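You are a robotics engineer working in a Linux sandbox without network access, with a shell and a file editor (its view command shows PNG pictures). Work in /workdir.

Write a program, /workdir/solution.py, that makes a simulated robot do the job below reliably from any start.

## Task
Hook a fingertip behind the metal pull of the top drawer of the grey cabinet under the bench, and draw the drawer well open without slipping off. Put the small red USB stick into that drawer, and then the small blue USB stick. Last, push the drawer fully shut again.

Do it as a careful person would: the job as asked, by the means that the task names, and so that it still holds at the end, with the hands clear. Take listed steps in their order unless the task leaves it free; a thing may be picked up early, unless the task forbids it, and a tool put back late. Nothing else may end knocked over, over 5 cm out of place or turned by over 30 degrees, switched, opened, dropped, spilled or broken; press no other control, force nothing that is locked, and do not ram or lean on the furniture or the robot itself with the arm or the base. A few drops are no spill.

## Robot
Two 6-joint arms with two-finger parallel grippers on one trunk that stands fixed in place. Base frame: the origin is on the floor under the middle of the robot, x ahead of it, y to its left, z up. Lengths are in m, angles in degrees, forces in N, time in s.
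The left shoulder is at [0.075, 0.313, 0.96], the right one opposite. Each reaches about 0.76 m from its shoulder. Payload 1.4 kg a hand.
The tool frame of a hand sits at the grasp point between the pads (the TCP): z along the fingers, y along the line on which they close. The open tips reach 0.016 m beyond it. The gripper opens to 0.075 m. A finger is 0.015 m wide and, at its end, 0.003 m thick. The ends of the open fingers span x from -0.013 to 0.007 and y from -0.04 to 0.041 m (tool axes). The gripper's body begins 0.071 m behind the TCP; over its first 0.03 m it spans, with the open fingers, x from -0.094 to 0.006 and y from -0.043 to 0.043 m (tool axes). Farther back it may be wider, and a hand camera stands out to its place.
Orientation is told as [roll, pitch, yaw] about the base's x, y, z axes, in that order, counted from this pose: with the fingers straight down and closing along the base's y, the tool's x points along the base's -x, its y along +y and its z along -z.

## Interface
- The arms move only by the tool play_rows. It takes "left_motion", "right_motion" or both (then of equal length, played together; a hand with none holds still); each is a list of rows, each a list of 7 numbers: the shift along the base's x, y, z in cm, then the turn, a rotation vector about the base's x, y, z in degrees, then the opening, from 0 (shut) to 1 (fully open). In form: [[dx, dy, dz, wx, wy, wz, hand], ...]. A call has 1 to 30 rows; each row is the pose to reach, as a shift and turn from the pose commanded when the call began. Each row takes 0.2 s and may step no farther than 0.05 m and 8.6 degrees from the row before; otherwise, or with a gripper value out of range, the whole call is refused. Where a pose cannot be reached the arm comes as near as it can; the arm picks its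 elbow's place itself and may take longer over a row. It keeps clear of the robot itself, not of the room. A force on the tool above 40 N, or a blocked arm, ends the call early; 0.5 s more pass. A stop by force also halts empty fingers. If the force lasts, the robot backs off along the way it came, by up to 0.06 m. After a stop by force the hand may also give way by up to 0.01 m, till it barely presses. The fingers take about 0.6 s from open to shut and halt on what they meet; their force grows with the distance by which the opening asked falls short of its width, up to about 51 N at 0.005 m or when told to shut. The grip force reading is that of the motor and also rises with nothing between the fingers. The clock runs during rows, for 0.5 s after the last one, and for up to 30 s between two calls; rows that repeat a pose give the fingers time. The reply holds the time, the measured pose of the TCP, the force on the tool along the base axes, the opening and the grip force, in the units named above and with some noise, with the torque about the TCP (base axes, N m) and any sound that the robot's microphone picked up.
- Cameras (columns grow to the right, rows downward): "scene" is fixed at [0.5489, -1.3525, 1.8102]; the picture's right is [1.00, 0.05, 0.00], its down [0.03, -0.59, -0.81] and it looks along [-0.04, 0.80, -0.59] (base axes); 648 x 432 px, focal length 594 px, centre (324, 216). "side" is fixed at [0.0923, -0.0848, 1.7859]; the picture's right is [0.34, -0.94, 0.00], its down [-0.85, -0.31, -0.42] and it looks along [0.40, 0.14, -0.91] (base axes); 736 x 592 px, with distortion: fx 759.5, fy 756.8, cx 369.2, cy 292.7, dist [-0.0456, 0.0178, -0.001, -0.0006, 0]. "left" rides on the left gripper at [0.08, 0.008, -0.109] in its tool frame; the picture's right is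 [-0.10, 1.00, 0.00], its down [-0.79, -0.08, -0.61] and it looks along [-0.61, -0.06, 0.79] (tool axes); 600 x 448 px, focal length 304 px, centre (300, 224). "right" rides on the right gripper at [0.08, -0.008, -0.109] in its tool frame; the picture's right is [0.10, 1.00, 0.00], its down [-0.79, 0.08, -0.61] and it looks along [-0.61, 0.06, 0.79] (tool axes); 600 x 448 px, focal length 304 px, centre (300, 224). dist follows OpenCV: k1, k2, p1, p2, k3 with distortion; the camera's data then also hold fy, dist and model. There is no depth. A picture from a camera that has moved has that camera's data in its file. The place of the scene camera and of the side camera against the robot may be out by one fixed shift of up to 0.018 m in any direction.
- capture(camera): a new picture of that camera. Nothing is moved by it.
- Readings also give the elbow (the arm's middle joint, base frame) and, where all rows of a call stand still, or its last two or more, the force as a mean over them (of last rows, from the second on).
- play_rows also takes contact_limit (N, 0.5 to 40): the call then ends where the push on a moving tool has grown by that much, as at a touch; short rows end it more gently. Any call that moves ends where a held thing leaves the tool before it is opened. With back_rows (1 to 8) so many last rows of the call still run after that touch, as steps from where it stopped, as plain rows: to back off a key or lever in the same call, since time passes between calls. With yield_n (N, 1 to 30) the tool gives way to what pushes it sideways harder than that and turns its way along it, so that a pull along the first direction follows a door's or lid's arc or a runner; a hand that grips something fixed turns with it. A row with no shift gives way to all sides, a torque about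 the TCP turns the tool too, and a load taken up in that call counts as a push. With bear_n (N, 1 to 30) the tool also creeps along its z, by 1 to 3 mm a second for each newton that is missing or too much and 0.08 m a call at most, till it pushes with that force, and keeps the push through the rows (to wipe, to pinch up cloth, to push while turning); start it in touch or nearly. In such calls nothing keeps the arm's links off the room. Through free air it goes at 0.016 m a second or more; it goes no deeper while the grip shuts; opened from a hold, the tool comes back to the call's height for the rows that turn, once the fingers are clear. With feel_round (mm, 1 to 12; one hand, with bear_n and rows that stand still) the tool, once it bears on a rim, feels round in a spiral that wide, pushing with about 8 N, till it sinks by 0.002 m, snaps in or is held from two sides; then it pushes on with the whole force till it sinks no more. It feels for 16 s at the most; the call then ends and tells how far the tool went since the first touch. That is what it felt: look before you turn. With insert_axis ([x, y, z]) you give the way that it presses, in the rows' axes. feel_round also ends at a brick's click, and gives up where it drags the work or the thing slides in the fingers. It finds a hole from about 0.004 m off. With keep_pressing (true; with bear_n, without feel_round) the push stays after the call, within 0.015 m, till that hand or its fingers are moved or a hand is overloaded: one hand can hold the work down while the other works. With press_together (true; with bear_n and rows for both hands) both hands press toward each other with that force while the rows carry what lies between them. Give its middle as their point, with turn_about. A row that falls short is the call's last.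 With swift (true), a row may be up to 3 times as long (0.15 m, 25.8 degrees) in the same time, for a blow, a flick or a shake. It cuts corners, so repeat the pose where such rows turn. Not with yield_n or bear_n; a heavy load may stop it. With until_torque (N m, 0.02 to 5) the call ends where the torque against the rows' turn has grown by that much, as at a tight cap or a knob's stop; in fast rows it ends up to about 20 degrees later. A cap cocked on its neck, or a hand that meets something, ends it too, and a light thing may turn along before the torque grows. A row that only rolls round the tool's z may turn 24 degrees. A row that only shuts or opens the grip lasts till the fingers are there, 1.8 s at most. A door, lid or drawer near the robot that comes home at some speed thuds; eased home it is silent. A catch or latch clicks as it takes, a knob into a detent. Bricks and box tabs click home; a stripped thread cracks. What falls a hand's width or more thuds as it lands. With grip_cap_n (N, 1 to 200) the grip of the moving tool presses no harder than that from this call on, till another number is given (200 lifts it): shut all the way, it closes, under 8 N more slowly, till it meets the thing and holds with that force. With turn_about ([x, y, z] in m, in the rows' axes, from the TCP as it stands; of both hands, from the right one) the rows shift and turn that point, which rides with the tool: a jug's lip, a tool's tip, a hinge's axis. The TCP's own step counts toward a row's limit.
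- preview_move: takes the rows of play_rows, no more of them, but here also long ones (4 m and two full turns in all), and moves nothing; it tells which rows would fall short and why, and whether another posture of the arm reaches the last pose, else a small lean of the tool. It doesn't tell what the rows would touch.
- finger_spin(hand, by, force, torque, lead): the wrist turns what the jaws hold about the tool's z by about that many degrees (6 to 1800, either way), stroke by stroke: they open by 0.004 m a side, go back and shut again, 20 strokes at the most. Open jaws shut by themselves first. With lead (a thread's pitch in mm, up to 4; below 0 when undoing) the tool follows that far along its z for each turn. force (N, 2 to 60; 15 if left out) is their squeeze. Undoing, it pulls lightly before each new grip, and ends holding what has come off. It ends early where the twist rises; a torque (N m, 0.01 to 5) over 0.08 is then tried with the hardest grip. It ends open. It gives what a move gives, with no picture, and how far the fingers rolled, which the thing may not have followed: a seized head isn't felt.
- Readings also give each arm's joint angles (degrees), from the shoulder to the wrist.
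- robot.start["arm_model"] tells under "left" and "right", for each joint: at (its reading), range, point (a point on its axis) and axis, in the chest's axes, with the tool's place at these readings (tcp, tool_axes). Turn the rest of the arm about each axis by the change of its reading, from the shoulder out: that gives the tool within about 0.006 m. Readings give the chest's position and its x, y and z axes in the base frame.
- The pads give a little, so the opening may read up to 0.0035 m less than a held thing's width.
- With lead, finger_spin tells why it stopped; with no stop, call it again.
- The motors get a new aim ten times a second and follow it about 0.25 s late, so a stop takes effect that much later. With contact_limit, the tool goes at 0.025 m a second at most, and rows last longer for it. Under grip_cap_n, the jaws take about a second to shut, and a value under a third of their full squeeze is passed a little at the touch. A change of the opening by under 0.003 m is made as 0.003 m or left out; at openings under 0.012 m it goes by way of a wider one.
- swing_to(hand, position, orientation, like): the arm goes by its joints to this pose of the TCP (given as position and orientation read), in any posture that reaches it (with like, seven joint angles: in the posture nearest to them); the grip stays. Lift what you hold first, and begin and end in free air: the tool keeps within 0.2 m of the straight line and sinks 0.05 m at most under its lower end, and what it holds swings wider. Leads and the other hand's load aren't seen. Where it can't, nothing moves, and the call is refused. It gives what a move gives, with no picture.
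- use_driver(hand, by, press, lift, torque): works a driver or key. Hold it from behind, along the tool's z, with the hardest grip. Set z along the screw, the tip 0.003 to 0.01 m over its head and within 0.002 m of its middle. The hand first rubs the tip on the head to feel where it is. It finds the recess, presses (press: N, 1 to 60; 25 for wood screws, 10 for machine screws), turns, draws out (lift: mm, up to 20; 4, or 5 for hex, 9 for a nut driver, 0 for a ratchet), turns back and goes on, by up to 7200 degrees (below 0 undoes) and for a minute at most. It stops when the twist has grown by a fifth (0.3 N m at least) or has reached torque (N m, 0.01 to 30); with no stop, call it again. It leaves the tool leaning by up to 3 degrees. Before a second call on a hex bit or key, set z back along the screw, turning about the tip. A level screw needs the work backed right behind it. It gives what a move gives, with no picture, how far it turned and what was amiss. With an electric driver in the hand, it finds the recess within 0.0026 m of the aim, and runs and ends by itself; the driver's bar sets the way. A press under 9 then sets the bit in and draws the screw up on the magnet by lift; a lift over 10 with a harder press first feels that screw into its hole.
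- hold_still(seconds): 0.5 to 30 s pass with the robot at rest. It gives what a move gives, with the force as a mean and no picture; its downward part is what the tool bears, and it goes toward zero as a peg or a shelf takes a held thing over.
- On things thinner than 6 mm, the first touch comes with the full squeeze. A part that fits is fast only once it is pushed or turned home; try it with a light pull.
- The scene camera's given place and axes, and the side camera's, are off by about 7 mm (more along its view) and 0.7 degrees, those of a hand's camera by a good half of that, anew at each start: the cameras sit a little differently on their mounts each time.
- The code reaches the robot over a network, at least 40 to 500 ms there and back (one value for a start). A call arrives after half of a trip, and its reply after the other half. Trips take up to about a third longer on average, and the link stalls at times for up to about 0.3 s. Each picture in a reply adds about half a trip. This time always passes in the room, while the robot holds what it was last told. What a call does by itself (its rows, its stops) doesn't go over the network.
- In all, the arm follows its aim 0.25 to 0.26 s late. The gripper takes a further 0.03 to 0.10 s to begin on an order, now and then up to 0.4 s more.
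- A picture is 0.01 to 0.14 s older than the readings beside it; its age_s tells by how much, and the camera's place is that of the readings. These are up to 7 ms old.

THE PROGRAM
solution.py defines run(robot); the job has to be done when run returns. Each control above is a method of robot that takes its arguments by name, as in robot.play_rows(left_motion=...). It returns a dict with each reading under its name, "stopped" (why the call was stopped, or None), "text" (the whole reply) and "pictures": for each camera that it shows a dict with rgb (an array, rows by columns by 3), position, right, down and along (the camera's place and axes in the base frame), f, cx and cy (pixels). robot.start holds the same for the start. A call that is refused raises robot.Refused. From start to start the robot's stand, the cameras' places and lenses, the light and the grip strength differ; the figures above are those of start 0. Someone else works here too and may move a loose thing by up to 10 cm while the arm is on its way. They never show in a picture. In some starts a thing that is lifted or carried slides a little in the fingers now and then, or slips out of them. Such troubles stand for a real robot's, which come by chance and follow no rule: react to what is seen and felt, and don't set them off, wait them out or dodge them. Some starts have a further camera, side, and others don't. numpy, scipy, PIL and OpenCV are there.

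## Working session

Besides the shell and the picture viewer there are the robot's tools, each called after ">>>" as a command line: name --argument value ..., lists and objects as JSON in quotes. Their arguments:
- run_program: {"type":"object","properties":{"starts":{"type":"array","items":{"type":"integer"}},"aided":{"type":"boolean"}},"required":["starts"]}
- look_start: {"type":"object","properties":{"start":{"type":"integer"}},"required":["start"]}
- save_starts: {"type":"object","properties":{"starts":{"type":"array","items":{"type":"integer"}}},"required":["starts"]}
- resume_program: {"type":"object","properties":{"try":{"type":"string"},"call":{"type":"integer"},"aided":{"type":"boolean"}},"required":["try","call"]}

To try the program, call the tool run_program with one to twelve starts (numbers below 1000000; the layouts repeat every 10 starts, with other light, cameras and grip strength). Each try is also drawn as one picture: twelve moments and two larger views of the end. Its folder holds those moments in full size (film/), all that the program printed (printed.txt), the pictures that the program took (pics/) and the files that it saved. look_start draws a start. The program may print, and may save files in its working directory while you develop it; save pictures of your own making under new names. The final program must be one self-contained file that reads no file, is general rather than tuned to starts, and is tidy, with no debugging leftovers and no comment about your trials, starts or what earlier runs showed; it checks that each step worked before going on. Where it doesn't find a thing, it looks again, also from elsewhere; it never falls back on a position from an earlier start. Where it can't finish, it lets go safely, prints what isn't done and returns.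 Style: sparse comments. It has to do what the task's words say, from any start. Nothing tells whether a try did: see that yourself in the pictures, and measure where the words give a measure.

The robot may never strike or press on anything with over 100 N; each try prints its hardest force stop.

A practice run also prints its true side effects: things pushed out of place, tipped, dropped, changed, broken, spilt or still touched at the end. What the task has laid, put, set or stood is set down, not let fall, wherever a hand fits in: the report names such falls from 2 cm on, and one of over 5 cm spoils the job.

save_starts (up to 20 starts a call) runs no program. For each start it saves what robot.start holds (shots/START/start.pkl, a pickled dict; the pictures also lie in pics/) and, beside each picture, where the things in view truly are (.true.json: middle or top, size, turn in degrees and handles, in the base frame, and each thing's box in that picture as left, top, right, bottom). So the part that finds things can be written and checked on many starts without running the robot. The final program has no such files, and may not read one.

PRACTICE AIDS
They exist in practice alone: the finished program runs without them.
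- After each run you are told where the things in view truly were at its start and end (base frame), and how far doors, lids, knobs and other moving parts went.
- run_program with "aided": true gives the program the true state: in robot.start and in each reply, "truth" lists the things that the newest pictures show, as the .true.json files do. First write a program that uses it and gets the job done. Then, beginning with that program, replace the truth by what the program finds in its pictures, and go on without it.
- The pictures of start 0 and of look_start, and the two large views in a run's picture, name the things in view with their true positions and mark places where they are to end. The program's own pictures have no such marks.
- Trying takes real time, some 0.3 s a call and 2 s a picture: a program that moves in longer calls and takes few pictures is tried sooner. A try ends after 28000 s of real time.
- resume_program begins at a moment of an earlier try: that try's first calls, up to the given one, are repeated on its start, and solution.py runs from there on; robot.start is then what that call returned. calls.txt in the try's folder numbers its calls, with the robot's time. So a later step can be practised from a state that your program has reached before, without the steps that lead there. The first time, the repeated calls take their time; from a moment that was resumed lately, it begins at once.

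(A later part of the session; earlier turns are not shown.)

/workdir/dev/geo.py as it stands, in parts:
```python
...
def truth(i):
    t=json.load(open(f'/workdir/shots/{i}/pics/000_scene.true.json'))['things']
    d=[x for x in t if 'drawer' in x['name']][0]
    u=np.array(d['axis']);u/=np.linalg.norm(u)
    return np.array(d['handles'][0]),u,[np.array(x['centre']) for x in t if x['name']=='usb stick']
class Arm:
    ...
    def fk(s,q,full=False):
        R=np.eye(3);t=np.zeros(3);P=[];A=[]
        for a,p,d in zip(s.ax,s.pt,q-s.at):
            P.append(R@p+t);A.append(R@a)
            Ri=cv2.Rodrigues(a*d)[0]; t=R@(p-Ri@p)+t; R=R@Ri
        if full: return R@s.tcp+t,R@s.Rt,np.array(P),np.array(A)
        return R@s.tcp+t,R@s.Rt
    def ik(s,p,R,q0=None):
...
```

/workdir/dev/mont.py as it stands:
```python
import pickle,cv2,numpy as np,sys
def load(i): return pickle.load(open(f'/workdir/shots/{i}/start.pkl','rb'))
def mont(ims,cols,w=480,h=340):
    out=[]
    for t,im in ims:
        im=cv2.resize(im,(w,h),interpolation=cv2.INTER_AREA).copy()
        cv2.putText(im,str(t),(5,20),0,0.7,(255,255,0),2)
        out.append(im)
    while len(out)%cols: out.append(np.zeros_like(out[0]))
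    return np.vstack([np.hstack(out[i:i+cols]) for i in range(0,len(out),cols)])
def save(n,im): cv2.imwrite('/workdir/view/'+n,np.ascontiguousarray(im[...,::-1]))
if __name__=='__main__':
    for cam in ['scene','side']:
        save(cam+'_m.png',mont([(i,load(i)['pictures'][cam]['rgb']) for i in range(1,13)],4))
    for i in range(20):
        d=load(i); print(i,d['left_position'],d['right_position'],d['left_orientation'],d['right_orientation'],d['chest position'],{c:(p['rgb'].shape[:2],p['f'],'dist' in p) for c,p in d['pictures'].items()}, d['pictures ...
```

View /workdir/view/a.png

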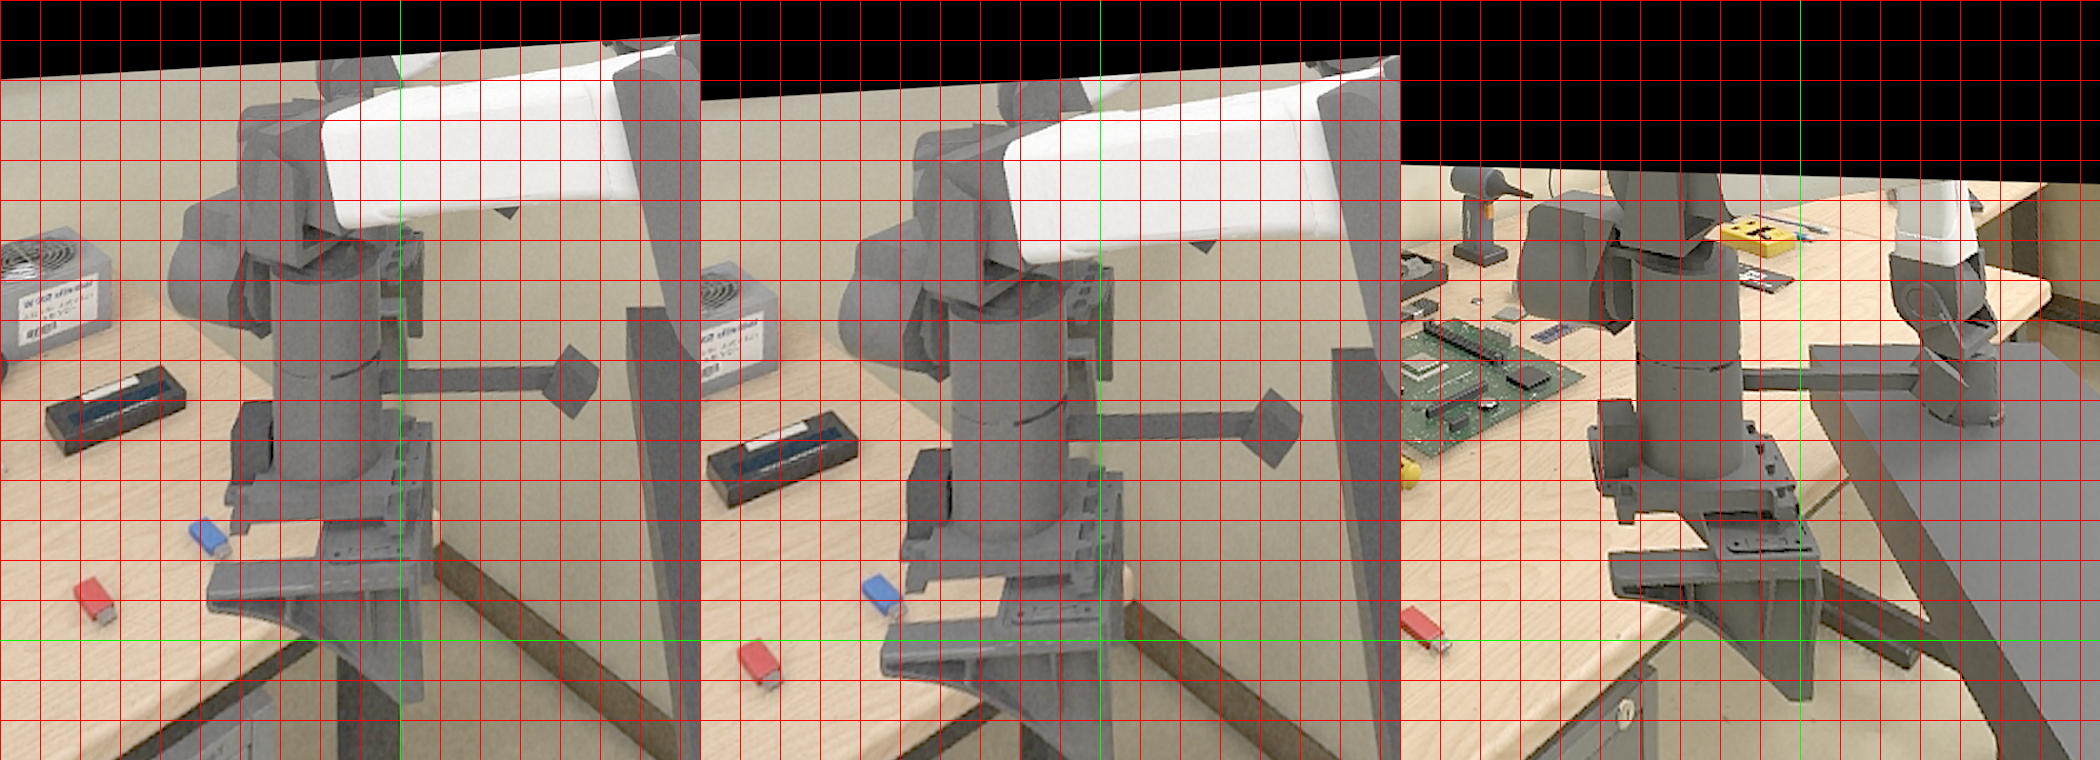

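```bash
cd /workdir/dev; cat > m3.py <<'E'
from geo import *
np.set_printoptions(precision=3,suppress=True,linewidth=200)
def hookR(u,s,a,b,c):
    v=np.cross([0,0,1],u)*s
    z=np.array([0,0,-1.]);R=np.array([v,np.cross(z,v),z]).T
    rv=lambda ax,d:Rot.from_rotvec(np.array(ax)*np.radians(d)).as_matrix()
    return rv(np.cross(v,u),c)@rv(np.cross([0,0,1],u),b)@rv(np.cross([0,0,1],v),a)@R
if __name__=='__main__':
  for i,side,s in[(0,'left',-1),(1,'left',-1),(2,'right',1)]:
    d=load(i);h,u,st=truth(i);v=np.cross([0,0,1],u);B=np.array([u,v,[0,0,1]]).T
    arm=Arm(d['arm_model'][side])
    for a in((30,40,50,60) if i<2 else (0,15,30,45)):
      for b,c in((0,0),(0,15),(10,0),(10,15)):
        R=hookR(u,s,a,b,c); sg=-np.sign(R[:,1]@u)
        o=''
        for out in(0,.15,.3):
            p=h+u*(out-.016)+[0,0,-.02]-R@[0,sg*.0375,.016]
            q,e=arm.ik(p,R); P=(arm.fk(q,True)[2]-h*[1,1,0])@B
            o+=f' {np.degrees(q).round()} {e:.3f}'
            if out==0:o+=f' J4{P[3]}'
        print(i,a,b,c,o)
E
python3 m3.py
```

```text
0 30 0 0  [ 25. 116.   2.  32.  80. -18.] 0.011 J4[ 0.04  -0.101  0.779] [40. 96. 45.  9. 88. -4.] 0.000 [ 57. 100.  37.  14.  96.  10.] 0.000
0 30 0 15  [ 26. 104.  28.  17.  88.  -3.] 0.015 J4[ 0.053 -0.098  0.779] [ 42. 101.  35.  15.  96.  10.] 0.000 [ 58. 111.  12.  29. 103.  24.] 0.003
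0 30 10 0  [ 28. 111.  17.  21.  90. -20.] 0.004 J4[ 0.065 -0.095  0.766] [44. 98. 44.  7. 98. -6.] 0.000 [ 60. 112.  14.  27. 106.   8.] 0.001
0 30 10 15  [ 29. 108.  21.  19.  98.  -6.] 0.018 J4[ 0.079 -0.09   0.771] [ 45. 112.  14.  26. 106.   8.] 0.002 [ 60. 117.   2.  36. 112.  23.] 0.021
0 40 0 0  [ 23. 100.  42.  -0.  76. -17.] 0.000 J4[ 0.038 -0.126  0.758] [ 40.  91.  64. -15.  87.  -4.] 0.000 [ 57.  93.  59. -12.  98.  10.] 0.000
0 40 0 15  [ 26. 101.  39.  -1.  87.  -3.] 0.000 J4[ 0.057 -0.116  0.757] [ 42.  93.  58. -11.  98.  10.] 0.000 [ 59.  97.  48.  -1. 108.  23.] 0.000
0 40 10 0  [ 26.  99.  48.  -8.  85. -21.] 0.000 J4[ 0.066 -0.129  0.747] [ 43.  93.  63. -16.  97.  -8.] 0.000 [ 61.  97.  52.  -7. 107.   6.] 0.000
0 40 10 15  [ 29. 104.  37.  -1.  97.  -7.] 0.000 J4[ 0.083 -0.11   0.747] [ 46.  97.  51.  -6. 107.   6.] 0.000 [ 62. 108.  26.  14. 117.  20.] 0.000
0 50 0 0  [ 22.  97.  57. -22.  73. -15.] 0.000 J4[ 0.043 -0.162  0.733] [ 40.  92.  74. -35.  86.  -3.] 0.000 [ 58.  93.  70. -32. 100.   8.] 0.000
0 50 0 15  [ 26.  98.  56. -24.  87.  -3.] 0.000 J4[ 0.068 -0.151  0.731] [ 43.  93.  69. -31. 100.   8.] 0.000 [ 61.  96.  60. -21. 113.  21.] 0.000
0 50 10 0  [ 25.  98.  60. -27.  81. -21.] 0.000 J4[ 0.067 -0.165  0.722] [ 43.  93.  72. -36.  95.  -9.] 0.000 [ 61.  96.  64. -28. 109.   3.] 0.000
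0 50 10 15  [ 29. 100.  54. -24.  95.  -9.] 0.000 J4[ 0.09  -0.146  0.721] [ 46.  96.  64. -28. 109.   3.] 0.000 [ 63. 101.  49. -12. 121.  16.] 0.000
0 60 0 0  [ 21. 100.  62. -40.  69. -13.] 0.000 J4[ 0.047 -0.193  0.701] [ 39.  96.  77. -53.  85.  -3.] 0.000 [ 59.  96.  74. -49. 102.   7.] 0.000
0 60 0 15  [ 25. 100.  62. -42.  86.  -2.] 0.000 J4[ 0.077 -0.182  0.698] [ 44.  97.  73. -49. 102.   7.] 0.000 [ 62.  99.  65. -39. 118.  18.] 0.000
0 60 10 0  [ 23. 101.  64. -44.  76. -19.] 0.000 J4[ 0.067 -0.195  0.69 ] [ 42.  98.  76. -54.  93. -10.] 0.000 [ 61.  99.  69. -47. 109.  -0.] 0.000
0 60 10 15  [ 28. 102.  60. -43.  93. -10.] 0.000 J4[ 0.095 -0.178  0.689] [ 46.  99.  69. -46. 109.  -0.] 0.000 [ 65. 102.  56. -32. 124.  11.] 0.000
1 30 0 0  [ 22.  93.  53.   6.  79. -20.] 0.000 J4[ 0.035 -0.085  0.777] [40. 86. 72. -8. 87. -5.] 0.000 [58. 87. 68. -4. 96. 11.] 0.000
1 30 0 15  [24. 94. 50.  6. 87. -5.] 0.000 J4[ 0.047 -0.076  0.776] [41. 87. 67. -4. 96. 10.] 0.000 [ 59.  90.  60.   3. 104.  26.] 0.000
1 30 10 0  [ 26.  92.  59.  -2.  89. -22.] 0.000 J4[ 0.065 -0.09   0.766] [43. 87. 71. -9. 98. -6.] 0.000 [ 61.  91.  61.   1. 107.  10.] 0.000
1 30 10 15  [28. 96. 49.  4. 97. -7.] 0.000 J4[ 0.075 -0.07   0.766] [ 45.  91.  61.   0. 106.   8.] 0.000 [ 62.  97.  45.  16. 113.  25.] 0.000
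1 40 0 0  [ 21.  89.  68. -15.  75. -19.] 0.000 J4[ 0.04  -0.125  0.759] [ 39.  85.  84. -28.  86.  -4.] 0.000 [ 59.  86.  80. -25.  99.  11.] 0.000
1 40 0 15  [ 24.  90.  67. -17.  86.  -5.] 0.000 J4[ 0.059 -0.115  0.757] [ 42.  86.  80. -25.  98.   9.] 0.000 [ 61.  88.  73. -16. 109.  24.] 0.000
1 40 10 0  [ 24.  90.  72. -22.  84. -22.] 0.000 J4[ 0.067 -0.129  0.747] [ 43.  86.  83. -30.  96.  -8.] 0.000 [ 62.  88.  75. -21. 108.   7.] 0.000
1 40 10 15  [ 27.  92.  66. -19.  96.  -9.] 0.000 J4[ 0.084 -0.109  0.747] [ 45.  88.  75. -21. 107.   6.] 0.000 [ 64.  92.  63.  -6. 118.  22.] 0.000
1 50 0 0  [ 20.  90.  77. -34.  71. -17.] 0.000 J4[ 0.045 -0.16   0.733] [ 39.  87.  90. -47.  85.  -4.] 0.000 [ 60.  88.  87. -44. 101.   9.] 0.000
1 50 0 15  [ 23.  91.  76. -37.  85.  -4.] 0.000 J4[ 0.07  -0.151  0.731] [ 43.  88.  87. -44. 100.   8.] 0.000 [ 63.  89.  80. -34. 114.  22.] 0.000
1 50 10 0  [ 23.  92.  79. -40.  79. -22.] 0.000 J4[ 0.069 -0.164  0.722] [ 42.  89.  89. -49.  94.  -9.] 0.000 [ 63.  90.  83. -40. 110.   4.] 0.000
1 50 10 15  [ 27.  93.  75. -38.  94. -10.] 0.000 J4[ 0.092 -0.146  0.721] [ 46.  90.  83. -41. 109.   3.] 0.000 [ 65.  92.  72. -26. 122.  18.] 0.000
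1 60 0 0  [ 18.  95.  80. -51.  67. -14.] 0.000 J4[ 0.05  -0.191  0.702] [ 38.  93.  92. -65.  84.  -3.] 0.000 [ 60.  93.  89. -61. 103.   8.] 0.000
1 60 0 15  [ 23.  95.  80. -55.  84.  -3.] 0.000 J4[ 0.079 -0.181  0.699] [ 44.  93.  89. -61. 102.   7.] 0.000 [ 64.  94.  82. -51. 119.  19.] 0.000
1 60 10 0  [ 21.  96.  80. -56.  74. -21.] 0.000 J4[ 0.069 -0.194  0.691] [ 42.  95.  91. -66.  92. -10.] 0.000 [ 63.  95.  85. -59. 111.   1.] 0.000
1 60 10 15  [ 26.  97.  78. -56.  91. -11.] 0.000 J4[ 0.097 -0.177  0.689] [ 47.  95.  86. -59. 109.  -0.] 0.000 [ 67.  96.  76. -45. 126.  13.] 0.000
2 0 0 0  [ 26.  84.  72.  24.  90. -19.] 0.000 J4[ 0.021 -0.044  0.788] [46. 81. 81. 18. 90.  1.] 0.000 [66. 85. 70. 25. 90. 21.] 0.000
2 0 0 15  [25. 86. 67. 27. 90. -5.] 0.000 J4[ 0.009 -0.052  0.788] [44. 82. 78. 20. 90. 14.] 0.000 [64. 85. 69. 26. 90. 34.] 0.000
2 0 10 0  [ 30.  84.  75.  18. 100. -16.] 0.000 J4[ 0.053 -0.041  0.779] [ 50.  83.  79.  19. 100.   5.] 0.000 [69. 90. 60. 34. 99. 25.] 0.000
2 0 10 15  [ 29.  88.  66.  26. 100.  -1.] 0.000 J4[ 0.039 -0.06   0.779] [48. 85. 72. 26. 99. 18.] 0.000 [67. 93. 53. 40. 98. 37.] 0.000
2 15 0 0  [ 23.  76.  95.  -5.  85. -21.] 0.000 J4[0.028 0.021 0.791] [ 46.  74. 103. -12.  90.   1.] 0.000 [68. 76. 93. -4. 96. 22.] 0.000
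2 15 0 15  [24. 77. 92. -4. 88. -6.] 0.000 J4[0.028 0.013 0.791] [ 46.  75. 100.  -9.  94.  15.] 0.000 [68. 77. 90.  1. 99. 37.] 0.000
2 15 10 0  [ 28.  77.  98. -12.  95. -19.] 0.000 J4[0.06  0.026 0.781] [ 51.  76. 101. -11. 101.   3.] 0.000 [ 72.  80.  86.   5. 106.  25.] 0.000
2 15 10 15  [29. 78. 92. -6. 99. -4.] 0.000 J4[0.058 0.006 0.781] [ 51.  77.  95.  -3. 104.  18.] 0.000 [ 71.  82.  78.  14. 107.  39.] 0.000
2 30 0 0  [ 21.  75. 110. -33.  78. -22.] 0.000 J4[0.036 0.084 0.777] [ 46.  75. 118. -43.  91.   1.] 0.000 [ 71.  75. 108. -31. 103.  23.] 0.000
2 30 0 15  [ 23.  76. 109. -34.  87.  -6.] 0.000 J4[0.048 0.076 0.776] [ 48.  75. 115. -39.  99.  16.] 0.000 [ 72.  76. 103. -22. 110.  38.] 0.000
2 30 10 0  [ 25.  77. 112. -41.  88. -22.] 0.000 J4[0.065 0.089 0.766] [ 52.  77. 116. -42. 102.   1.] 0.000 [ 76.  78. 102. -22. 113.  23.] 0.000
2 30 10 15  [ 28.  78. 108. -36.  98.  -7.] 0.000 J4[0.074 0.07  0.766] [ 53.  77. 110. -32. 110.  16.] 0.000 [ 76.  79.  94.  -9. 118.  39.] 0.000
2 45 0 0  [ 17.  82. 117. -60.  71. -21.] 0.000 J4[0.044 0.141 0.747] [ 46.  84. 125. -73.  91.   1.] 0.000 [ 75.  81. 116. -58. 111.  22.] 0.000
2 45 0 15  [ 22.  82. 117. -64.  84.  -6.] 0.000 J4[0.066 0.133 0.745] [ 51.  83. 122. -67. 105.  15.] 0.000 [ 77.  80. 110. -44. 121.  38.] 0.000
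2 45 10 0  [ 22.  85. 118. -68.  80. -23.] 0.000 J4[0.069 0.146 0.735] [ 52.  86. 122. -73. 102.  -2.] 0.000 [ 79.  82. 111. -50. 120.  20.] 0.000
2 45 10 15  [ 27.  84. 116. -66.  95.  -9.] 0.000 J4[0.088 0.128 0.735] [ 56.  83. 118. -61. 115.  13.] 0.000 [ 80.  82. 102. -31. 129.  37.] 0.000
```

```bash
cd /workdir/dev; cat > xlib.py <<'E'
import numpy as np, cv2, pickle
from scipy.spatial.transform import Rotation as Rot
np.set_printoptions(precision=4,suppress=True,linewidth=200)
R0=np.diag([-1.,1,-1]); Z=np.array([0,0,1.])
def ori2R(o): return Rot.from_euler('xyz',o,degrees=True).as_matrix()@R0
def rv(ax,d): return Rot.from_rotvec(np.array(ax)*np.radians(d)).as_matrix()
def lg(R): return Rot.from_matrix(R).as_rotvec(degrees=True)
class Arm:
    def __init__(s,m,chest=(0,0,.96)):
        k=[0,1,3,4,5,6]
        s.at=np.radians(np.array(m['at']))[k]; s.ax=np.array(m['axis'])[k]; s.pt=np.array(m['point'])[k]+chest
        s.rng=np.radians(np.array(m['range']))[k]; s.tcp=np.array(m['tcp'])+chest; s.Rt=np.array(m['tool_axes']).T
    def fk(s,q,full=False):
        R=np.eye(3);t=np.zeros(3);P=[];A=[]
        for a,p,d in zip(s.ax,s.pt,q-s.at):
            P.append(R@p+t);A.append(R@a)
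            Ri=cv2.Rodrigues(a*d)[0]; t=R@(p-Ri@p)+t; R=R@Ri
        if full: return R@s.tcp+t,R@s.Rt,np.array(P),np.array(A)
        return R@s.tcp+t,R@s.Rt
    def ik(s,p,R,q0=None):
        q=(s.at if q0 is None else q0).copy()
        for it in range(60):
            x,Rx,P,A=s.fk(q,True)
            e=np.r_[p-x,0.2*cv2.Rodrigues(R@Rx.T)[0].ravel()]
            if np.linalg.norm(e)<1e-4: break
            J=np.r_[np.cross(A,x-P).T,0.2*A.T]
            dq=J.T@np.linalg.solve(J@J.T+1e-4*np.eye(6),e)
            q=np.clip(q+dq*min(1,0.3/max(abs(dq).max(),1e-9)),s.rng[:,0],s.rng[:,1])
        return q,np.linalg.norm(e)
def hookR(u,s,a,b,c):
    v=np.cross([0,0,1],u)*s
    z=np.array([0,0,-1.]);R=np.array([v,np.cross(z,v),z]).T
    return rv(np.cross(v,u),c)@rv(np.cross([0,0,1],u),b)@rv(np.cross([0,0,1],v),a)@R
LOG=[]
class Hand:
    def __init__(s,robot,side):
        s.r=robot;s.side=side;s.arm=Arm(robot.start['arm_model'][side]) if 'arm_model' in robot.start else None;s.read(robot.start)
        s.cp,s.cR=s.p.copy(),s.R.copy();s.g=min(1,s.gap/.075)
    def read(s,d):
        s.d=d;s.p=np.array(d[s.side+'_position']);s.R=ori2R(d[s.side+'_orientation']);s.f=np.array(d[s.side+'_wrist_force']);s.gap=d[s.side+'_finger_gap']
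    def rep(s,t=''):
        print(t,s.side,'t',s.d['time'],'p',s.p,'lag',((s.p-s.cp)*1000).round(1),lg(s.R@s.cR.T).round(1),'F',s.f,'M',s.d[s.side+'_moment'],'gap',s.gap,s.d[s.side+'_finger_force'],s.d['stopped'])
    def go(s,p=None,R=None,g=None,step=.03,rstep=6,hold=2,t='',**kw):
        p=s.cp if p is None else np.array(p);R=s.cR if R is None else R
        if g is not None:s.g=g
        dp=p-s.cp;w=lg(R@s.cR.T);n=int(max(1,np.ceil(np.linalg.norm(dp)/step),np.ceil(np.linalg.norm(w)/rstep)))
        n=min(n,30-hold)
        rows=[[*map(float,dp*100*k/n),*map(float,w*k/n),s.g] for k in range(1,n+1)];rows+=[rows[-1]]*hold
        d=s.r.play_rows(**{s.side+'_motion':rows},**kw);s.read(d);s.cp,s.cR=p.copy(),R.copy();s.rep(t)
        if d['stopped']: print(d['text']); s.cp,s.cR=s.p.copy(),s.R.copy()
        return d
def snap(robot,cam,tag):
    d=robot.capture(camera=cam);LOG.append((tag,cam,d));return d
def dump(): pickle.dump(LOG,open('log.pkl','wb'))
def gettruth(d):
    t=d['truth']; t=t['things'] if isinstance(t,dict) else t
    x=[x for x in t if 'drawer' in x['name']][0]
    u=np.array(x['axis']);u/=np.linalg.norm(u)
    return np.array(x['handles'][0]),u,[np.array(x['centre']) for x in t if x['name']=='usb stick']
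E
cat > x1.py <<'E'
def run(robot):
    print(robot.start['truth'])
    h,u,st=gettruth(robot.start);v=np.cross(Z,u)
    side,s=('left',-1) if u[1]<0 else ('right',1)
    other='right' if side=='left' else 'left'
    A=Hand(robot,side);B=Hand(robot,other)
    d=B.go([.25,s*.4,.98]);print(d['text'],list(d.keys()),list(d['pictures']))
    d=snap(robot,'scene','s');print(d['text'],list(d.keys()),list(d['pictures']))
    def tip(R,out,lat,up):
        sg=-np.sign(R[:,1]@u); return h+u*out+v*s*lat+Z*up-R@[0,sg*.0375,.016]
    for a,b,c,out,lat,up in[(10,0,40,.12,.15,.3),(0,0,50,.12,.08,.15),(10,8,30,.08,.08,.10),(30,8,20,.06,.05,.08),(45,8,12,.05,.03,.05),(45,8,12,.02,0,.04),(45,8,12,-.005,0,.035),(45,8,12,.1,0,.05)]:
        R=hookR(u,s,a,b,c);p=tip(R,out,lat,up);q,e=A.arm.ik(p,R);print(np.degrees(q).round(),e)
        if e>.002: continue
        A.go(p,R);snap(robot,side,f'{a}_{out}');snap(robot,'scene','')
    dump()
E
cat xlib.py x1.py > ../solution.py
```

```text
(no output)
```

>>> run_program --starts '[0,7,5]' --aided true

```text
start 0: the program ran to its end; ended at 24 s after 23 calls; force stops 0; side effects: none; picture: runs/002_start0/film.png
truly, at the start (base frame, m): top parts cabinet drawer middle [0.743, 0.177, 0.536], slid to 0.0 (shut 0.0, open 0.375); usb stick middle [0.647, 0.152, 0.744], turned -45.0 degrees; usb stick middle [0.577, 0.223, 0.744], turned -45.0 degrees
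truly, at the end (base frame, m): top parts cabinet drawer middle [0.743, 0.177, 0.536], slid to 0.0 (shut 0.0, open 0.375); usb stick middle [0.647, 0.152, 0.744], turned -45.0 degrees; usb stick middle [0.577, 0.223, 0.744], turned -45.0 degrees; second parts cabinet drawer middle [0.743, 0.177, 0.44], slid to 0.0 (shut 0.0, open 0.375); third parts cabinet drawer middle [0.743, 0.177, 0.344], slid to 0.0 (shut 0.0, open 0.375)
truly, parts that move: top parts cabinet drawer slides from 0 (shut) to 375 (open) mm: 0 at the start, 0 to 0 on the way, 0 at the end; second parts cabinet drawer slides from 0 (shut) to 375 (open) mm: 0 at the start, 0 to 0 on the way, 0 at the end; third parts cabinet drawer slides from 0 (shut) to 375 (open) mm: 0 at the start, 0 to 0 on the way, 0 at the end; fourth parts cabinet drawer slides from 0 (shut) to 375 (open) mm: 0 at the start, 0 to 0 on the way, 0 at the end
[-40.0, 24.0, 0.0, 80.8, 74.7, 90.7, -39.9]
left_elbow: [0.1582, 0.382, 1.201]
right_position: [0.2505, -0.4013, 0.9767]
right_orientation: [0.2, 0.8, 0.0]
right_wrist_force: [-0.1, -0.4, -2.6]
right_mean force: [-0.31, -0.04, -2.44]
right_moment: [-0.08, -0.04, 0.0]
right_finger_gap: 0.075
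right_finger_force: 0.0
right_joint angles: [-23.3, -2.9, 0.0, 108.3, 75.4, 90.2, -23.3]
right_elbow: [0.066, -0.3028, 1.2241]
right joints allow a turn about the tool's z of: [150.0, -100.0]
chest position: [0.0001, 0.0001, 0.96]
chest axes: [[1.0, 0.0, 0.0], [0.0, 1.0, 0.0], [0.0, 0.0, 1.0]] ['stopped', 'text', 'time', 'left_position', 'left_orientation', 'left_wrist_force', 'left_mean force', 'left_moment', 'left_finger_gap', 'left_finger_force', 'left_joint angles', 'left_elbow', 'right_position', 'right_orientation', 'right_wrist_force', 'right_mean force', 'right_moment', 'right_finger_gap', 'right_finger_force', 'right_joint angles', 'right_elbow', "right joints allow a turn about the tool's z of", 'chest position', 'chest axes', 'truth', 'pictures'] []
taken ['stopped', 'text', 'taken', 'truth', 'pictures'] ['scene']
[36. 43. 71. 58. 95. 30.] 4.738142044599375e-06
 left t 8.2 p [0.4184 0.0351 0.872 ] lag [0.4 2.  4.2] [-0.7 -0.1 -0.2] F [-4.1  3.7 -1.2] M [-0.02, 0.01, -0.1] gap 0.075 0.0 None
[34. 96.  2. 80. 90. 39.] 0.01578512783440843
[ 36.  90.  27.  57. 101.  19.] 5.854833937611258e-05
 left t 11.6 p [0.4885 0.0106 0.6688] lag [-0.5 -1.1  6.4] [-0.5 -0.2  0.3] F [-9.3  7.1  3. ] M [-0.07, 0.03, 0.05] gap 0.075 0.0 None
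[ 36.  73.  72.   6. 102.   6.] 4.768871345740389e-05
 left t 14.2 p [0.5137 0.01   0.6344] lag [ 0.2  0.1 -6.1] [0.1 0.5 0.3] F [ 4.2 -3.2 -3.6] M [-0.03, -0.02, -0.01] gap 0.075 0.0 None
[ 34.  77.  85. -27.  97.  -5.] 1.7565523614815964e-05
 left t 16.6 p [0.5329 0.0027 0.619 ] lag [ 5.  -5.9 11. ] [-0.6 -1.   0.5] F [-0.6 -0.4  2.7] M [0.02, -0.01, 0.05] gap 0.075 0.1 None
[ 32.  84.  69. -18.  95.  -7.] 5.3562632672886655e-05
 left t 18.9 p [0.5634 0.0015 0.599 ] lag [-6.9 -7.1  1. ] [-0.   0.2 -0.2] F [-5.2  1.7  4.2] M [0.07, -0.13, 0.06] gap 0.0749 0.0 None
[ 29.  86.  65. -17.  93.  -9.] 5.820320870378518e-05
 left t 20.9 p [0.5863 0.0196 0.5955] lag [-1.7 -6.6  2.5] [-0.3 -0.4 -0.1] F [-4.9  2.2  3.3] M [0.02, -0.13, 0.06] gap 0.075 0.2 None
[ 41.  80.  76. -20. 101.  -0.] 1.3690926991744617e-06
 left t 23.6 p [ 0.51   -0.0439  0.5998] lag [-3.7  4.1 -8.2] [ 0.7  0.8 -0.2] F [ 3.8 -2.3 -4.4] M [0.0, 0.05, -0.09] gap 0.075 0.0 None

start 7: the program ran to its end; ended at 29 s after 26 calls; force stops 0; side effects: none; picture: runs/002_start7/film.png
truly, at the start (base frame, m): top parts cabinet drawer middle [0.707, 0.213, 0.536], slid to 0.0 (shut 0.0, open 0.375); usb stick middle [0.612, 0.188, 0.744], turned -45.0 degrees; usb stick middle [0.541, 0.259, 0.744], turned -45.0 degrees; supply tester middle [0.7, 0.446, 0.751], turned -41.0 degrees
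truly, at the end (base frame, m): top parts cabinet drawer middle [0.707, 0.213, 0.536], slid to 0.0 (shut 0.0, open 0.375); usb stick middle [0.612, 0.188, 0.744], turned -45.0 degrees; usb stick middle [0.541, 0.259, 0.744], turned -45.0 degrees; second parts cabinet drawer middle [0.707, 0.213, 0.44], slid to 0.0 (shut 0.0, open 0.375); third parts cabinet drawer middle [0.707, 0.213, 0.344], slid to 0.0 (shut 0.0, open 0.375)
truly, parts that move: top parts cabinet drawer slides from 0 (shut) to 375 (open) mm: 0 at the start, 0 to 0 on the way, 0 at the end; second parts cabinet drawer slides from 0 (shut) to 375 (open) mm: 0 at the start, 0 to 0 on the way, 0 at the end; third parts cabinet drawer slides from 0 (shut) to 375 (open) mm: 0 at the start, 0 to 0 on the way, 0 at the end; fourth parts cabinet drawer slides from 0 (shut) to 375 (open) mm: 0 at the start, 0 to 0 on the way, 0 at the end
ation: [-0.1, 0.0, 0.1]
right_wrist_force: [-2.5, 1.3, -1.5]
right_mean force: [-2.64, 1.34, -1.98]
right_moment: [-0.05, -0.01, -0.03]
right_finger_gap: 0.075
right_finger_force: 0.2
right_joint angles: [-23.5, -3.9, 0.0, 108.5, 75.4, 90.1, -23.5]
right_elbow: [0.0621, -0.3008, 1.2229]
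right joints allow a turn about the tool's z of: [150.0, -100.0]
chest position: [0.0, 0.0001, 0.9599]
chest axes: [[1.0, 0.0, 0.0], [0.0, 1.0, 0.0], [0.0, 0.0, 1.0]] ['stopped', 'text', 'time', 'left_position', 'left_orientation', 'left_wrist_force', 'left_mean force', 'left_moment', 'left_finger_gap', 'left_finger_force', 'left_joint angles', 'left_elbow', 'right_position', 'right_orientation', 'right_wrist_force', 'right_mean force', 'right_moment', 'right_finger_gap', 'right_finger_force', 'right_joint angles', 'right_elbow', "right joints allow a turn about the tool's z of", 'chest position', 'chest axes', 'truth', 'pictures'] []
taken ['stopped', 'text', 'taken', 'truth', 'pictures'] ['scene']
[35. 31. 89. 51. 95. 29.] 6.846365620637542e-05
 left t 6.1 p [0.381  0.0697 0.8702] lag [-2.   0.6  2.4] [-0.1  0.2 -0.5] F [-3.6  2.7 -0.9] M [-0.02, 0.0, -0.04] gap 0.075 0.0 None
[33. 72. 52. 56. 90. 38.] 6.775617872615081e-06
 left t 9.7 p [0.4425 0.0175 0.7232] lag [ 0.7 -1.9  5.2] [-0.3 -0.5 -0.5] F [-5.6  3.2  1.3] M [-0.01, -0.05, -0.04] gap 0.075 0.1 None
[ 35.  71.  66.  36. 101.  18.] 3.834465199888573e-06
 left t 13.0 p [0.4543 0.0477 0.662 ] lag [ 0.3 -0.  -0.4] [-0.   0.3  0.7] F [ 3.1 -1.6 -0.4] M [-0.01, 0.03, 0.03] gap 0.075 0.1 None
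[ 35.  65.  91.  -5. 102.   5.] 5.2573846299964976e-05
 left t 16.2 p [0.4749 0.0484 0.6327] lag [-3.6  2.5 -7.8] [0.3 0.9 0.5] F [ 1.9 -2.4 -3.3] M [0.01, 0.07, 0.05] gap 0.075 0.0 None
[ 33.  72. 100. -38.  96.  -6.] 1.6945380996630595e-05
 left t 19.1 p [0.4965 0.0407 0.6143] lag [ 3.6 -3.9  6.3] [-0.4 -0.5  0.2] F [0.8 0.  2.2] M [0.03, 0.0, 0.02] gap 0.075 0.1 None
[ 30.  77.  88. -30.  93.  -8.] 8.234959059021457e-06
 left t 21.9 p [0.5339 0.0432 0.6005] lag [-1.4 -1.4  2.5] [-0.4  0.   0. ] F [-3.   1.4  2.4] M [-0.03, 0.01, 0.05] gap 0.075 0.0 None
[ 27.  79.  85. -29.  91. -10.] 9.11138939162137e-06
 left t 24.4 p [0.5482 0.0541 0.5954] lag [-4.8 -8.1  2.4] [-0.4  0.  -1. ] F [-6.1 -0.1  4.3] M [0.12, -0.34, 0.12] gap 0.075 0.1 None
[ 40.  74.  94. -32. 101.  -1.] 7.202624470262025e-06
 left t 27.6 p [ 0.4753 -0.0087  0.5998] lag [-3.4  3.3 -8.2] [ 0.6  0.9 -0.4] F [ 2.8 -2.1 -4.7] M [0.06, 0.07, -0.04] gap 0.075 0.0 None

start 5: the program ran to its end; ended at 25 s after 26 calls; force stops 0; side effects: none; picture: runs/002_start5/film.png
truly, at the start (base frame, m): top parts cabinet drawer middle [0.566, -0.283, 0.536], slid to 0.0 (shut 0.0, open 0.375); usb stick middle [0.541, -0.188, 0.744], turned -135.0 degrees; usb stick middle [0.612, -0.117, 0.744], turned -135.0 degrees; screwdriver middle [0.633, -0.442, 0.751], turned -133.0 degrees; coin cell middle [0.503, -0.532, 0.752], turned -135.0 degrees; wide supply plug middle [0.694, -0.375, 0.745], turned -150.0 degrees; spare motherboard middle [0.559, -0.604, 0.76], turned -135.0 degrees; supply tester middle [0.799, -0.276, 0.751], turned -131.0 degrees
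truly, at the end (base frame, m): top parts cabinet drawer middle [0.566, -0.283, 0.536], slid to 0.0 (shut 0.0, open 0.375); usb stick middle [0.541, -0.188, 0.744], turned -135.0 degrees; usb stick middle [0.612, -0.117, 0.744], turned -135.0 degrees; second parts cabinet drawer middle [0.566, -0.283, 0.44], slid to 0.0 (shut 0.0, open 0.375); third parts cabinet drawer middle [0.566, -0.283, 0.344], slid to 0.0 (shut 0.0, open 0.375)
truly, parts that move: top parts cabinet drawer slides from 0 (shut) to 375 (open) mm: 0 at the start, 0 to 0 on the way, 0 at the end; second parts cabinet drawer slides from 0 (shut) to 375 (open) mm: 0 at the start, 0 to 0 on the way, 0 at the end; third parts cabinet drawer slides from 0 (shut) to 375 (open) mm: 0 at the start, 0 to 0 on the way, 0 at the end; fourth parts cabinet drawer slides from 0 (shut) to 375 (open) mm: 0 at the start, 0 to 0 on the way, 0 at the end
t_force: [0.3, -1.3, -0.7]
right_mean force: [0.18, -0.01, -0.08]
right_moment: [0.0, -0.01, 0.03]
right_finger_gap: 0.0749
right_finger_force: 0.0
right_joint angles: [7.6, 26.0, 0.0, 83.4, 70.6, 90.4, 7.6]
right_elbow: [0.1948, -0.282, 1.1969]
left joints allow a turn about the tool's z of: [100.0, -150.0]
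chest position: [-0.0002, 0.0001, 0.9599]
chest axes: [[1.0, 0.0, 0.0], [0.0, 1.0, 0.0], [0.0, 0.0, 1.0]] ['stopped', 'text', 'time', 'left_position', 'left_orientation', 'left_wrist_force', 'left_mean force', 'left_moment', 'left_finger_gap', 'left_finger_force', 'left_joint angles', 'left_elbow', 'right_position', 'right_orientation', 'right_wrist_force', 'right_mean force', 'right_moment', 'right_finger_gap', 'right_finger_force', 'right_joint angles', 'right_elbow', "left joints allow a turn about the tool's z of", 'chest position', 'chest axes', 'truth', 'pictures'] []
taken ['stopped', 'text', 'taken', 'truth', 'pictures'] ['scene']
[ 40.  -1. 131.  42.  96.  34.] 5.03705409185865e-06
 right t 6.4 p [ 0.2399 -0.1402  0.8675] lag [-1.1 -0.1 -0.3] [0.1 0.7 0.2] F [ 2.   2.1 -0.4] M [0.03, 0.06, 0.03] gap 0.0749 0.0 None
[ 36.  42. 114.  24.  90.  41.] 5.033083306081389e-06
 right t 9.5 p [ 0.2993 -0.0914  0.7212] lag [-0.5 -1.   3.2] [-0.2 -0.1  0.5] F [-3.4 -1.3  1.3] M [-0.06, -0.01, 0.04] gap 0.0749 0.1 None
[ 39.  49. 120.   5. 101.  22.] 5.425227944483069e-06
 right t 12.4 p [ 0.3142 -0.1163  0.6651] lag [2.2 2.4 2.7] [ 0.7 -0.3 -0.7] F [ 0.6 -0.4  1.3] M [0.03, 0.05, -0.02] gap 0.0749 0.1 None
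[ 39.  52. 135. -35. 104.   9.] 6.9868725503938565e-06
 right t 15.1 p [ 0.338  -0.1148  0.6434] lag [1.5 2.1 2.9] [ 0.3  0.2 -0.2] F [0.1 0.2 1.6] M [0.04, 0.05, -0.04] gap 0.0749 0.1 None
[ 37.  70. 138. -73.  98.  -3.] 2.6158086119492884e-05
 right t 17.6 p [ 0.3531 -0.1137  0.6107] lag [2.2 1.9 2.7] [ 0.1 -0.  -0.2] F [0.1 1.4 1.8] M [-0.01, 0.04, -0.05] gap 0.0749 0.1 None
[ 32.  71. 130. -65.  95.  -7.] 5.328694530245261e-07
 right t 19.8 p [ 0.3853 -0.1089  0.5992] lag [-8.   6.7  1.2] [-0.1  0.6  1.9] F [-5.9  2.1  5.2] M [-0.2, -0.64, -0.12] gap 0.0746 0.0 None
[ 27.  72. 127. -65.  91. -10.] 6.453791683848076e-07
 right t 21.9 p [ 0.4037 -0.1298  0.5909] lag [-7.3  3.4 -2.1] [-0.1  1.5  1.6] F [-0.6  0.6  1.6] M [-0.05, 0.08, 0.17] gap 0.0749 0.0 None
[ 48.  68. 133. -64. 106.   5.] 6.081160795391856e-07
 right t 24.6 p [ 0.3351 -0.0603  0.6043] lag [-1.6 -1.3 -3.7] [-0.2  0.3  0.4] F [ 1.4 -0.1 -2.4] M [0.09, -0.01, 0.02] gap 0.0749 0.1 None
```

```bash
cd /workdir/dev; ls ../runs/002_start0 ../runs/002_start0/pics; cat ../runs/002_start0/calls.txt | cut -c1-200 | head -8; cat > logv.py <<'E'
from geo import *
import sys
def getlog(r): return pickle.load(open(f'/workdir/runs/{r}/log.pkl','rb'))
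if __name__=='__main__':
    ims=[(t+c,d['pictures'][c]['rgb']) for r in sys.argv[2:] for t,c,d in getlog(r) if c in sys.argv[1]]
    save('a.png',mont(ims,4,500,374))
E
python3 logv.py leftright 002_start7 002_start5
```

```text
../runs/002_start0:
calls.txt
film
film.png
log.pkl
pics
printed.txt
solution.py

../runs/002_start0/pics:
000_left.json
000_left.png
000_right.json
000_right.png
000_scene.json
000_scene.png
000_side.json
000_side.png
002_scene.json
002_scene.png
004_left.json
004_left.png
006_scene.json
006_scene.png
008_left.json
008_left.png
009_scene.json
009_scene.png
011_left.json
011_left.png
012_scene.json
012_scene.png
014_left.json
014_left.png
015_scene.json
015_scene.png
017_left.json
017_left.png
018_scene.json
018_scene.png
020_left.json
020_left.png
021_scene.json
021_scene.png
023_left.json
023_left.png
024_scene.json
024_scene.png
1 3.1 s play_rows
2 3.3 s capture
3 8.2 s play_rows
4 8.4 s capture
5 8.8 s capture
6 11.6 s play_rows
7 11.8 s capture
8 12.1 s capture
```

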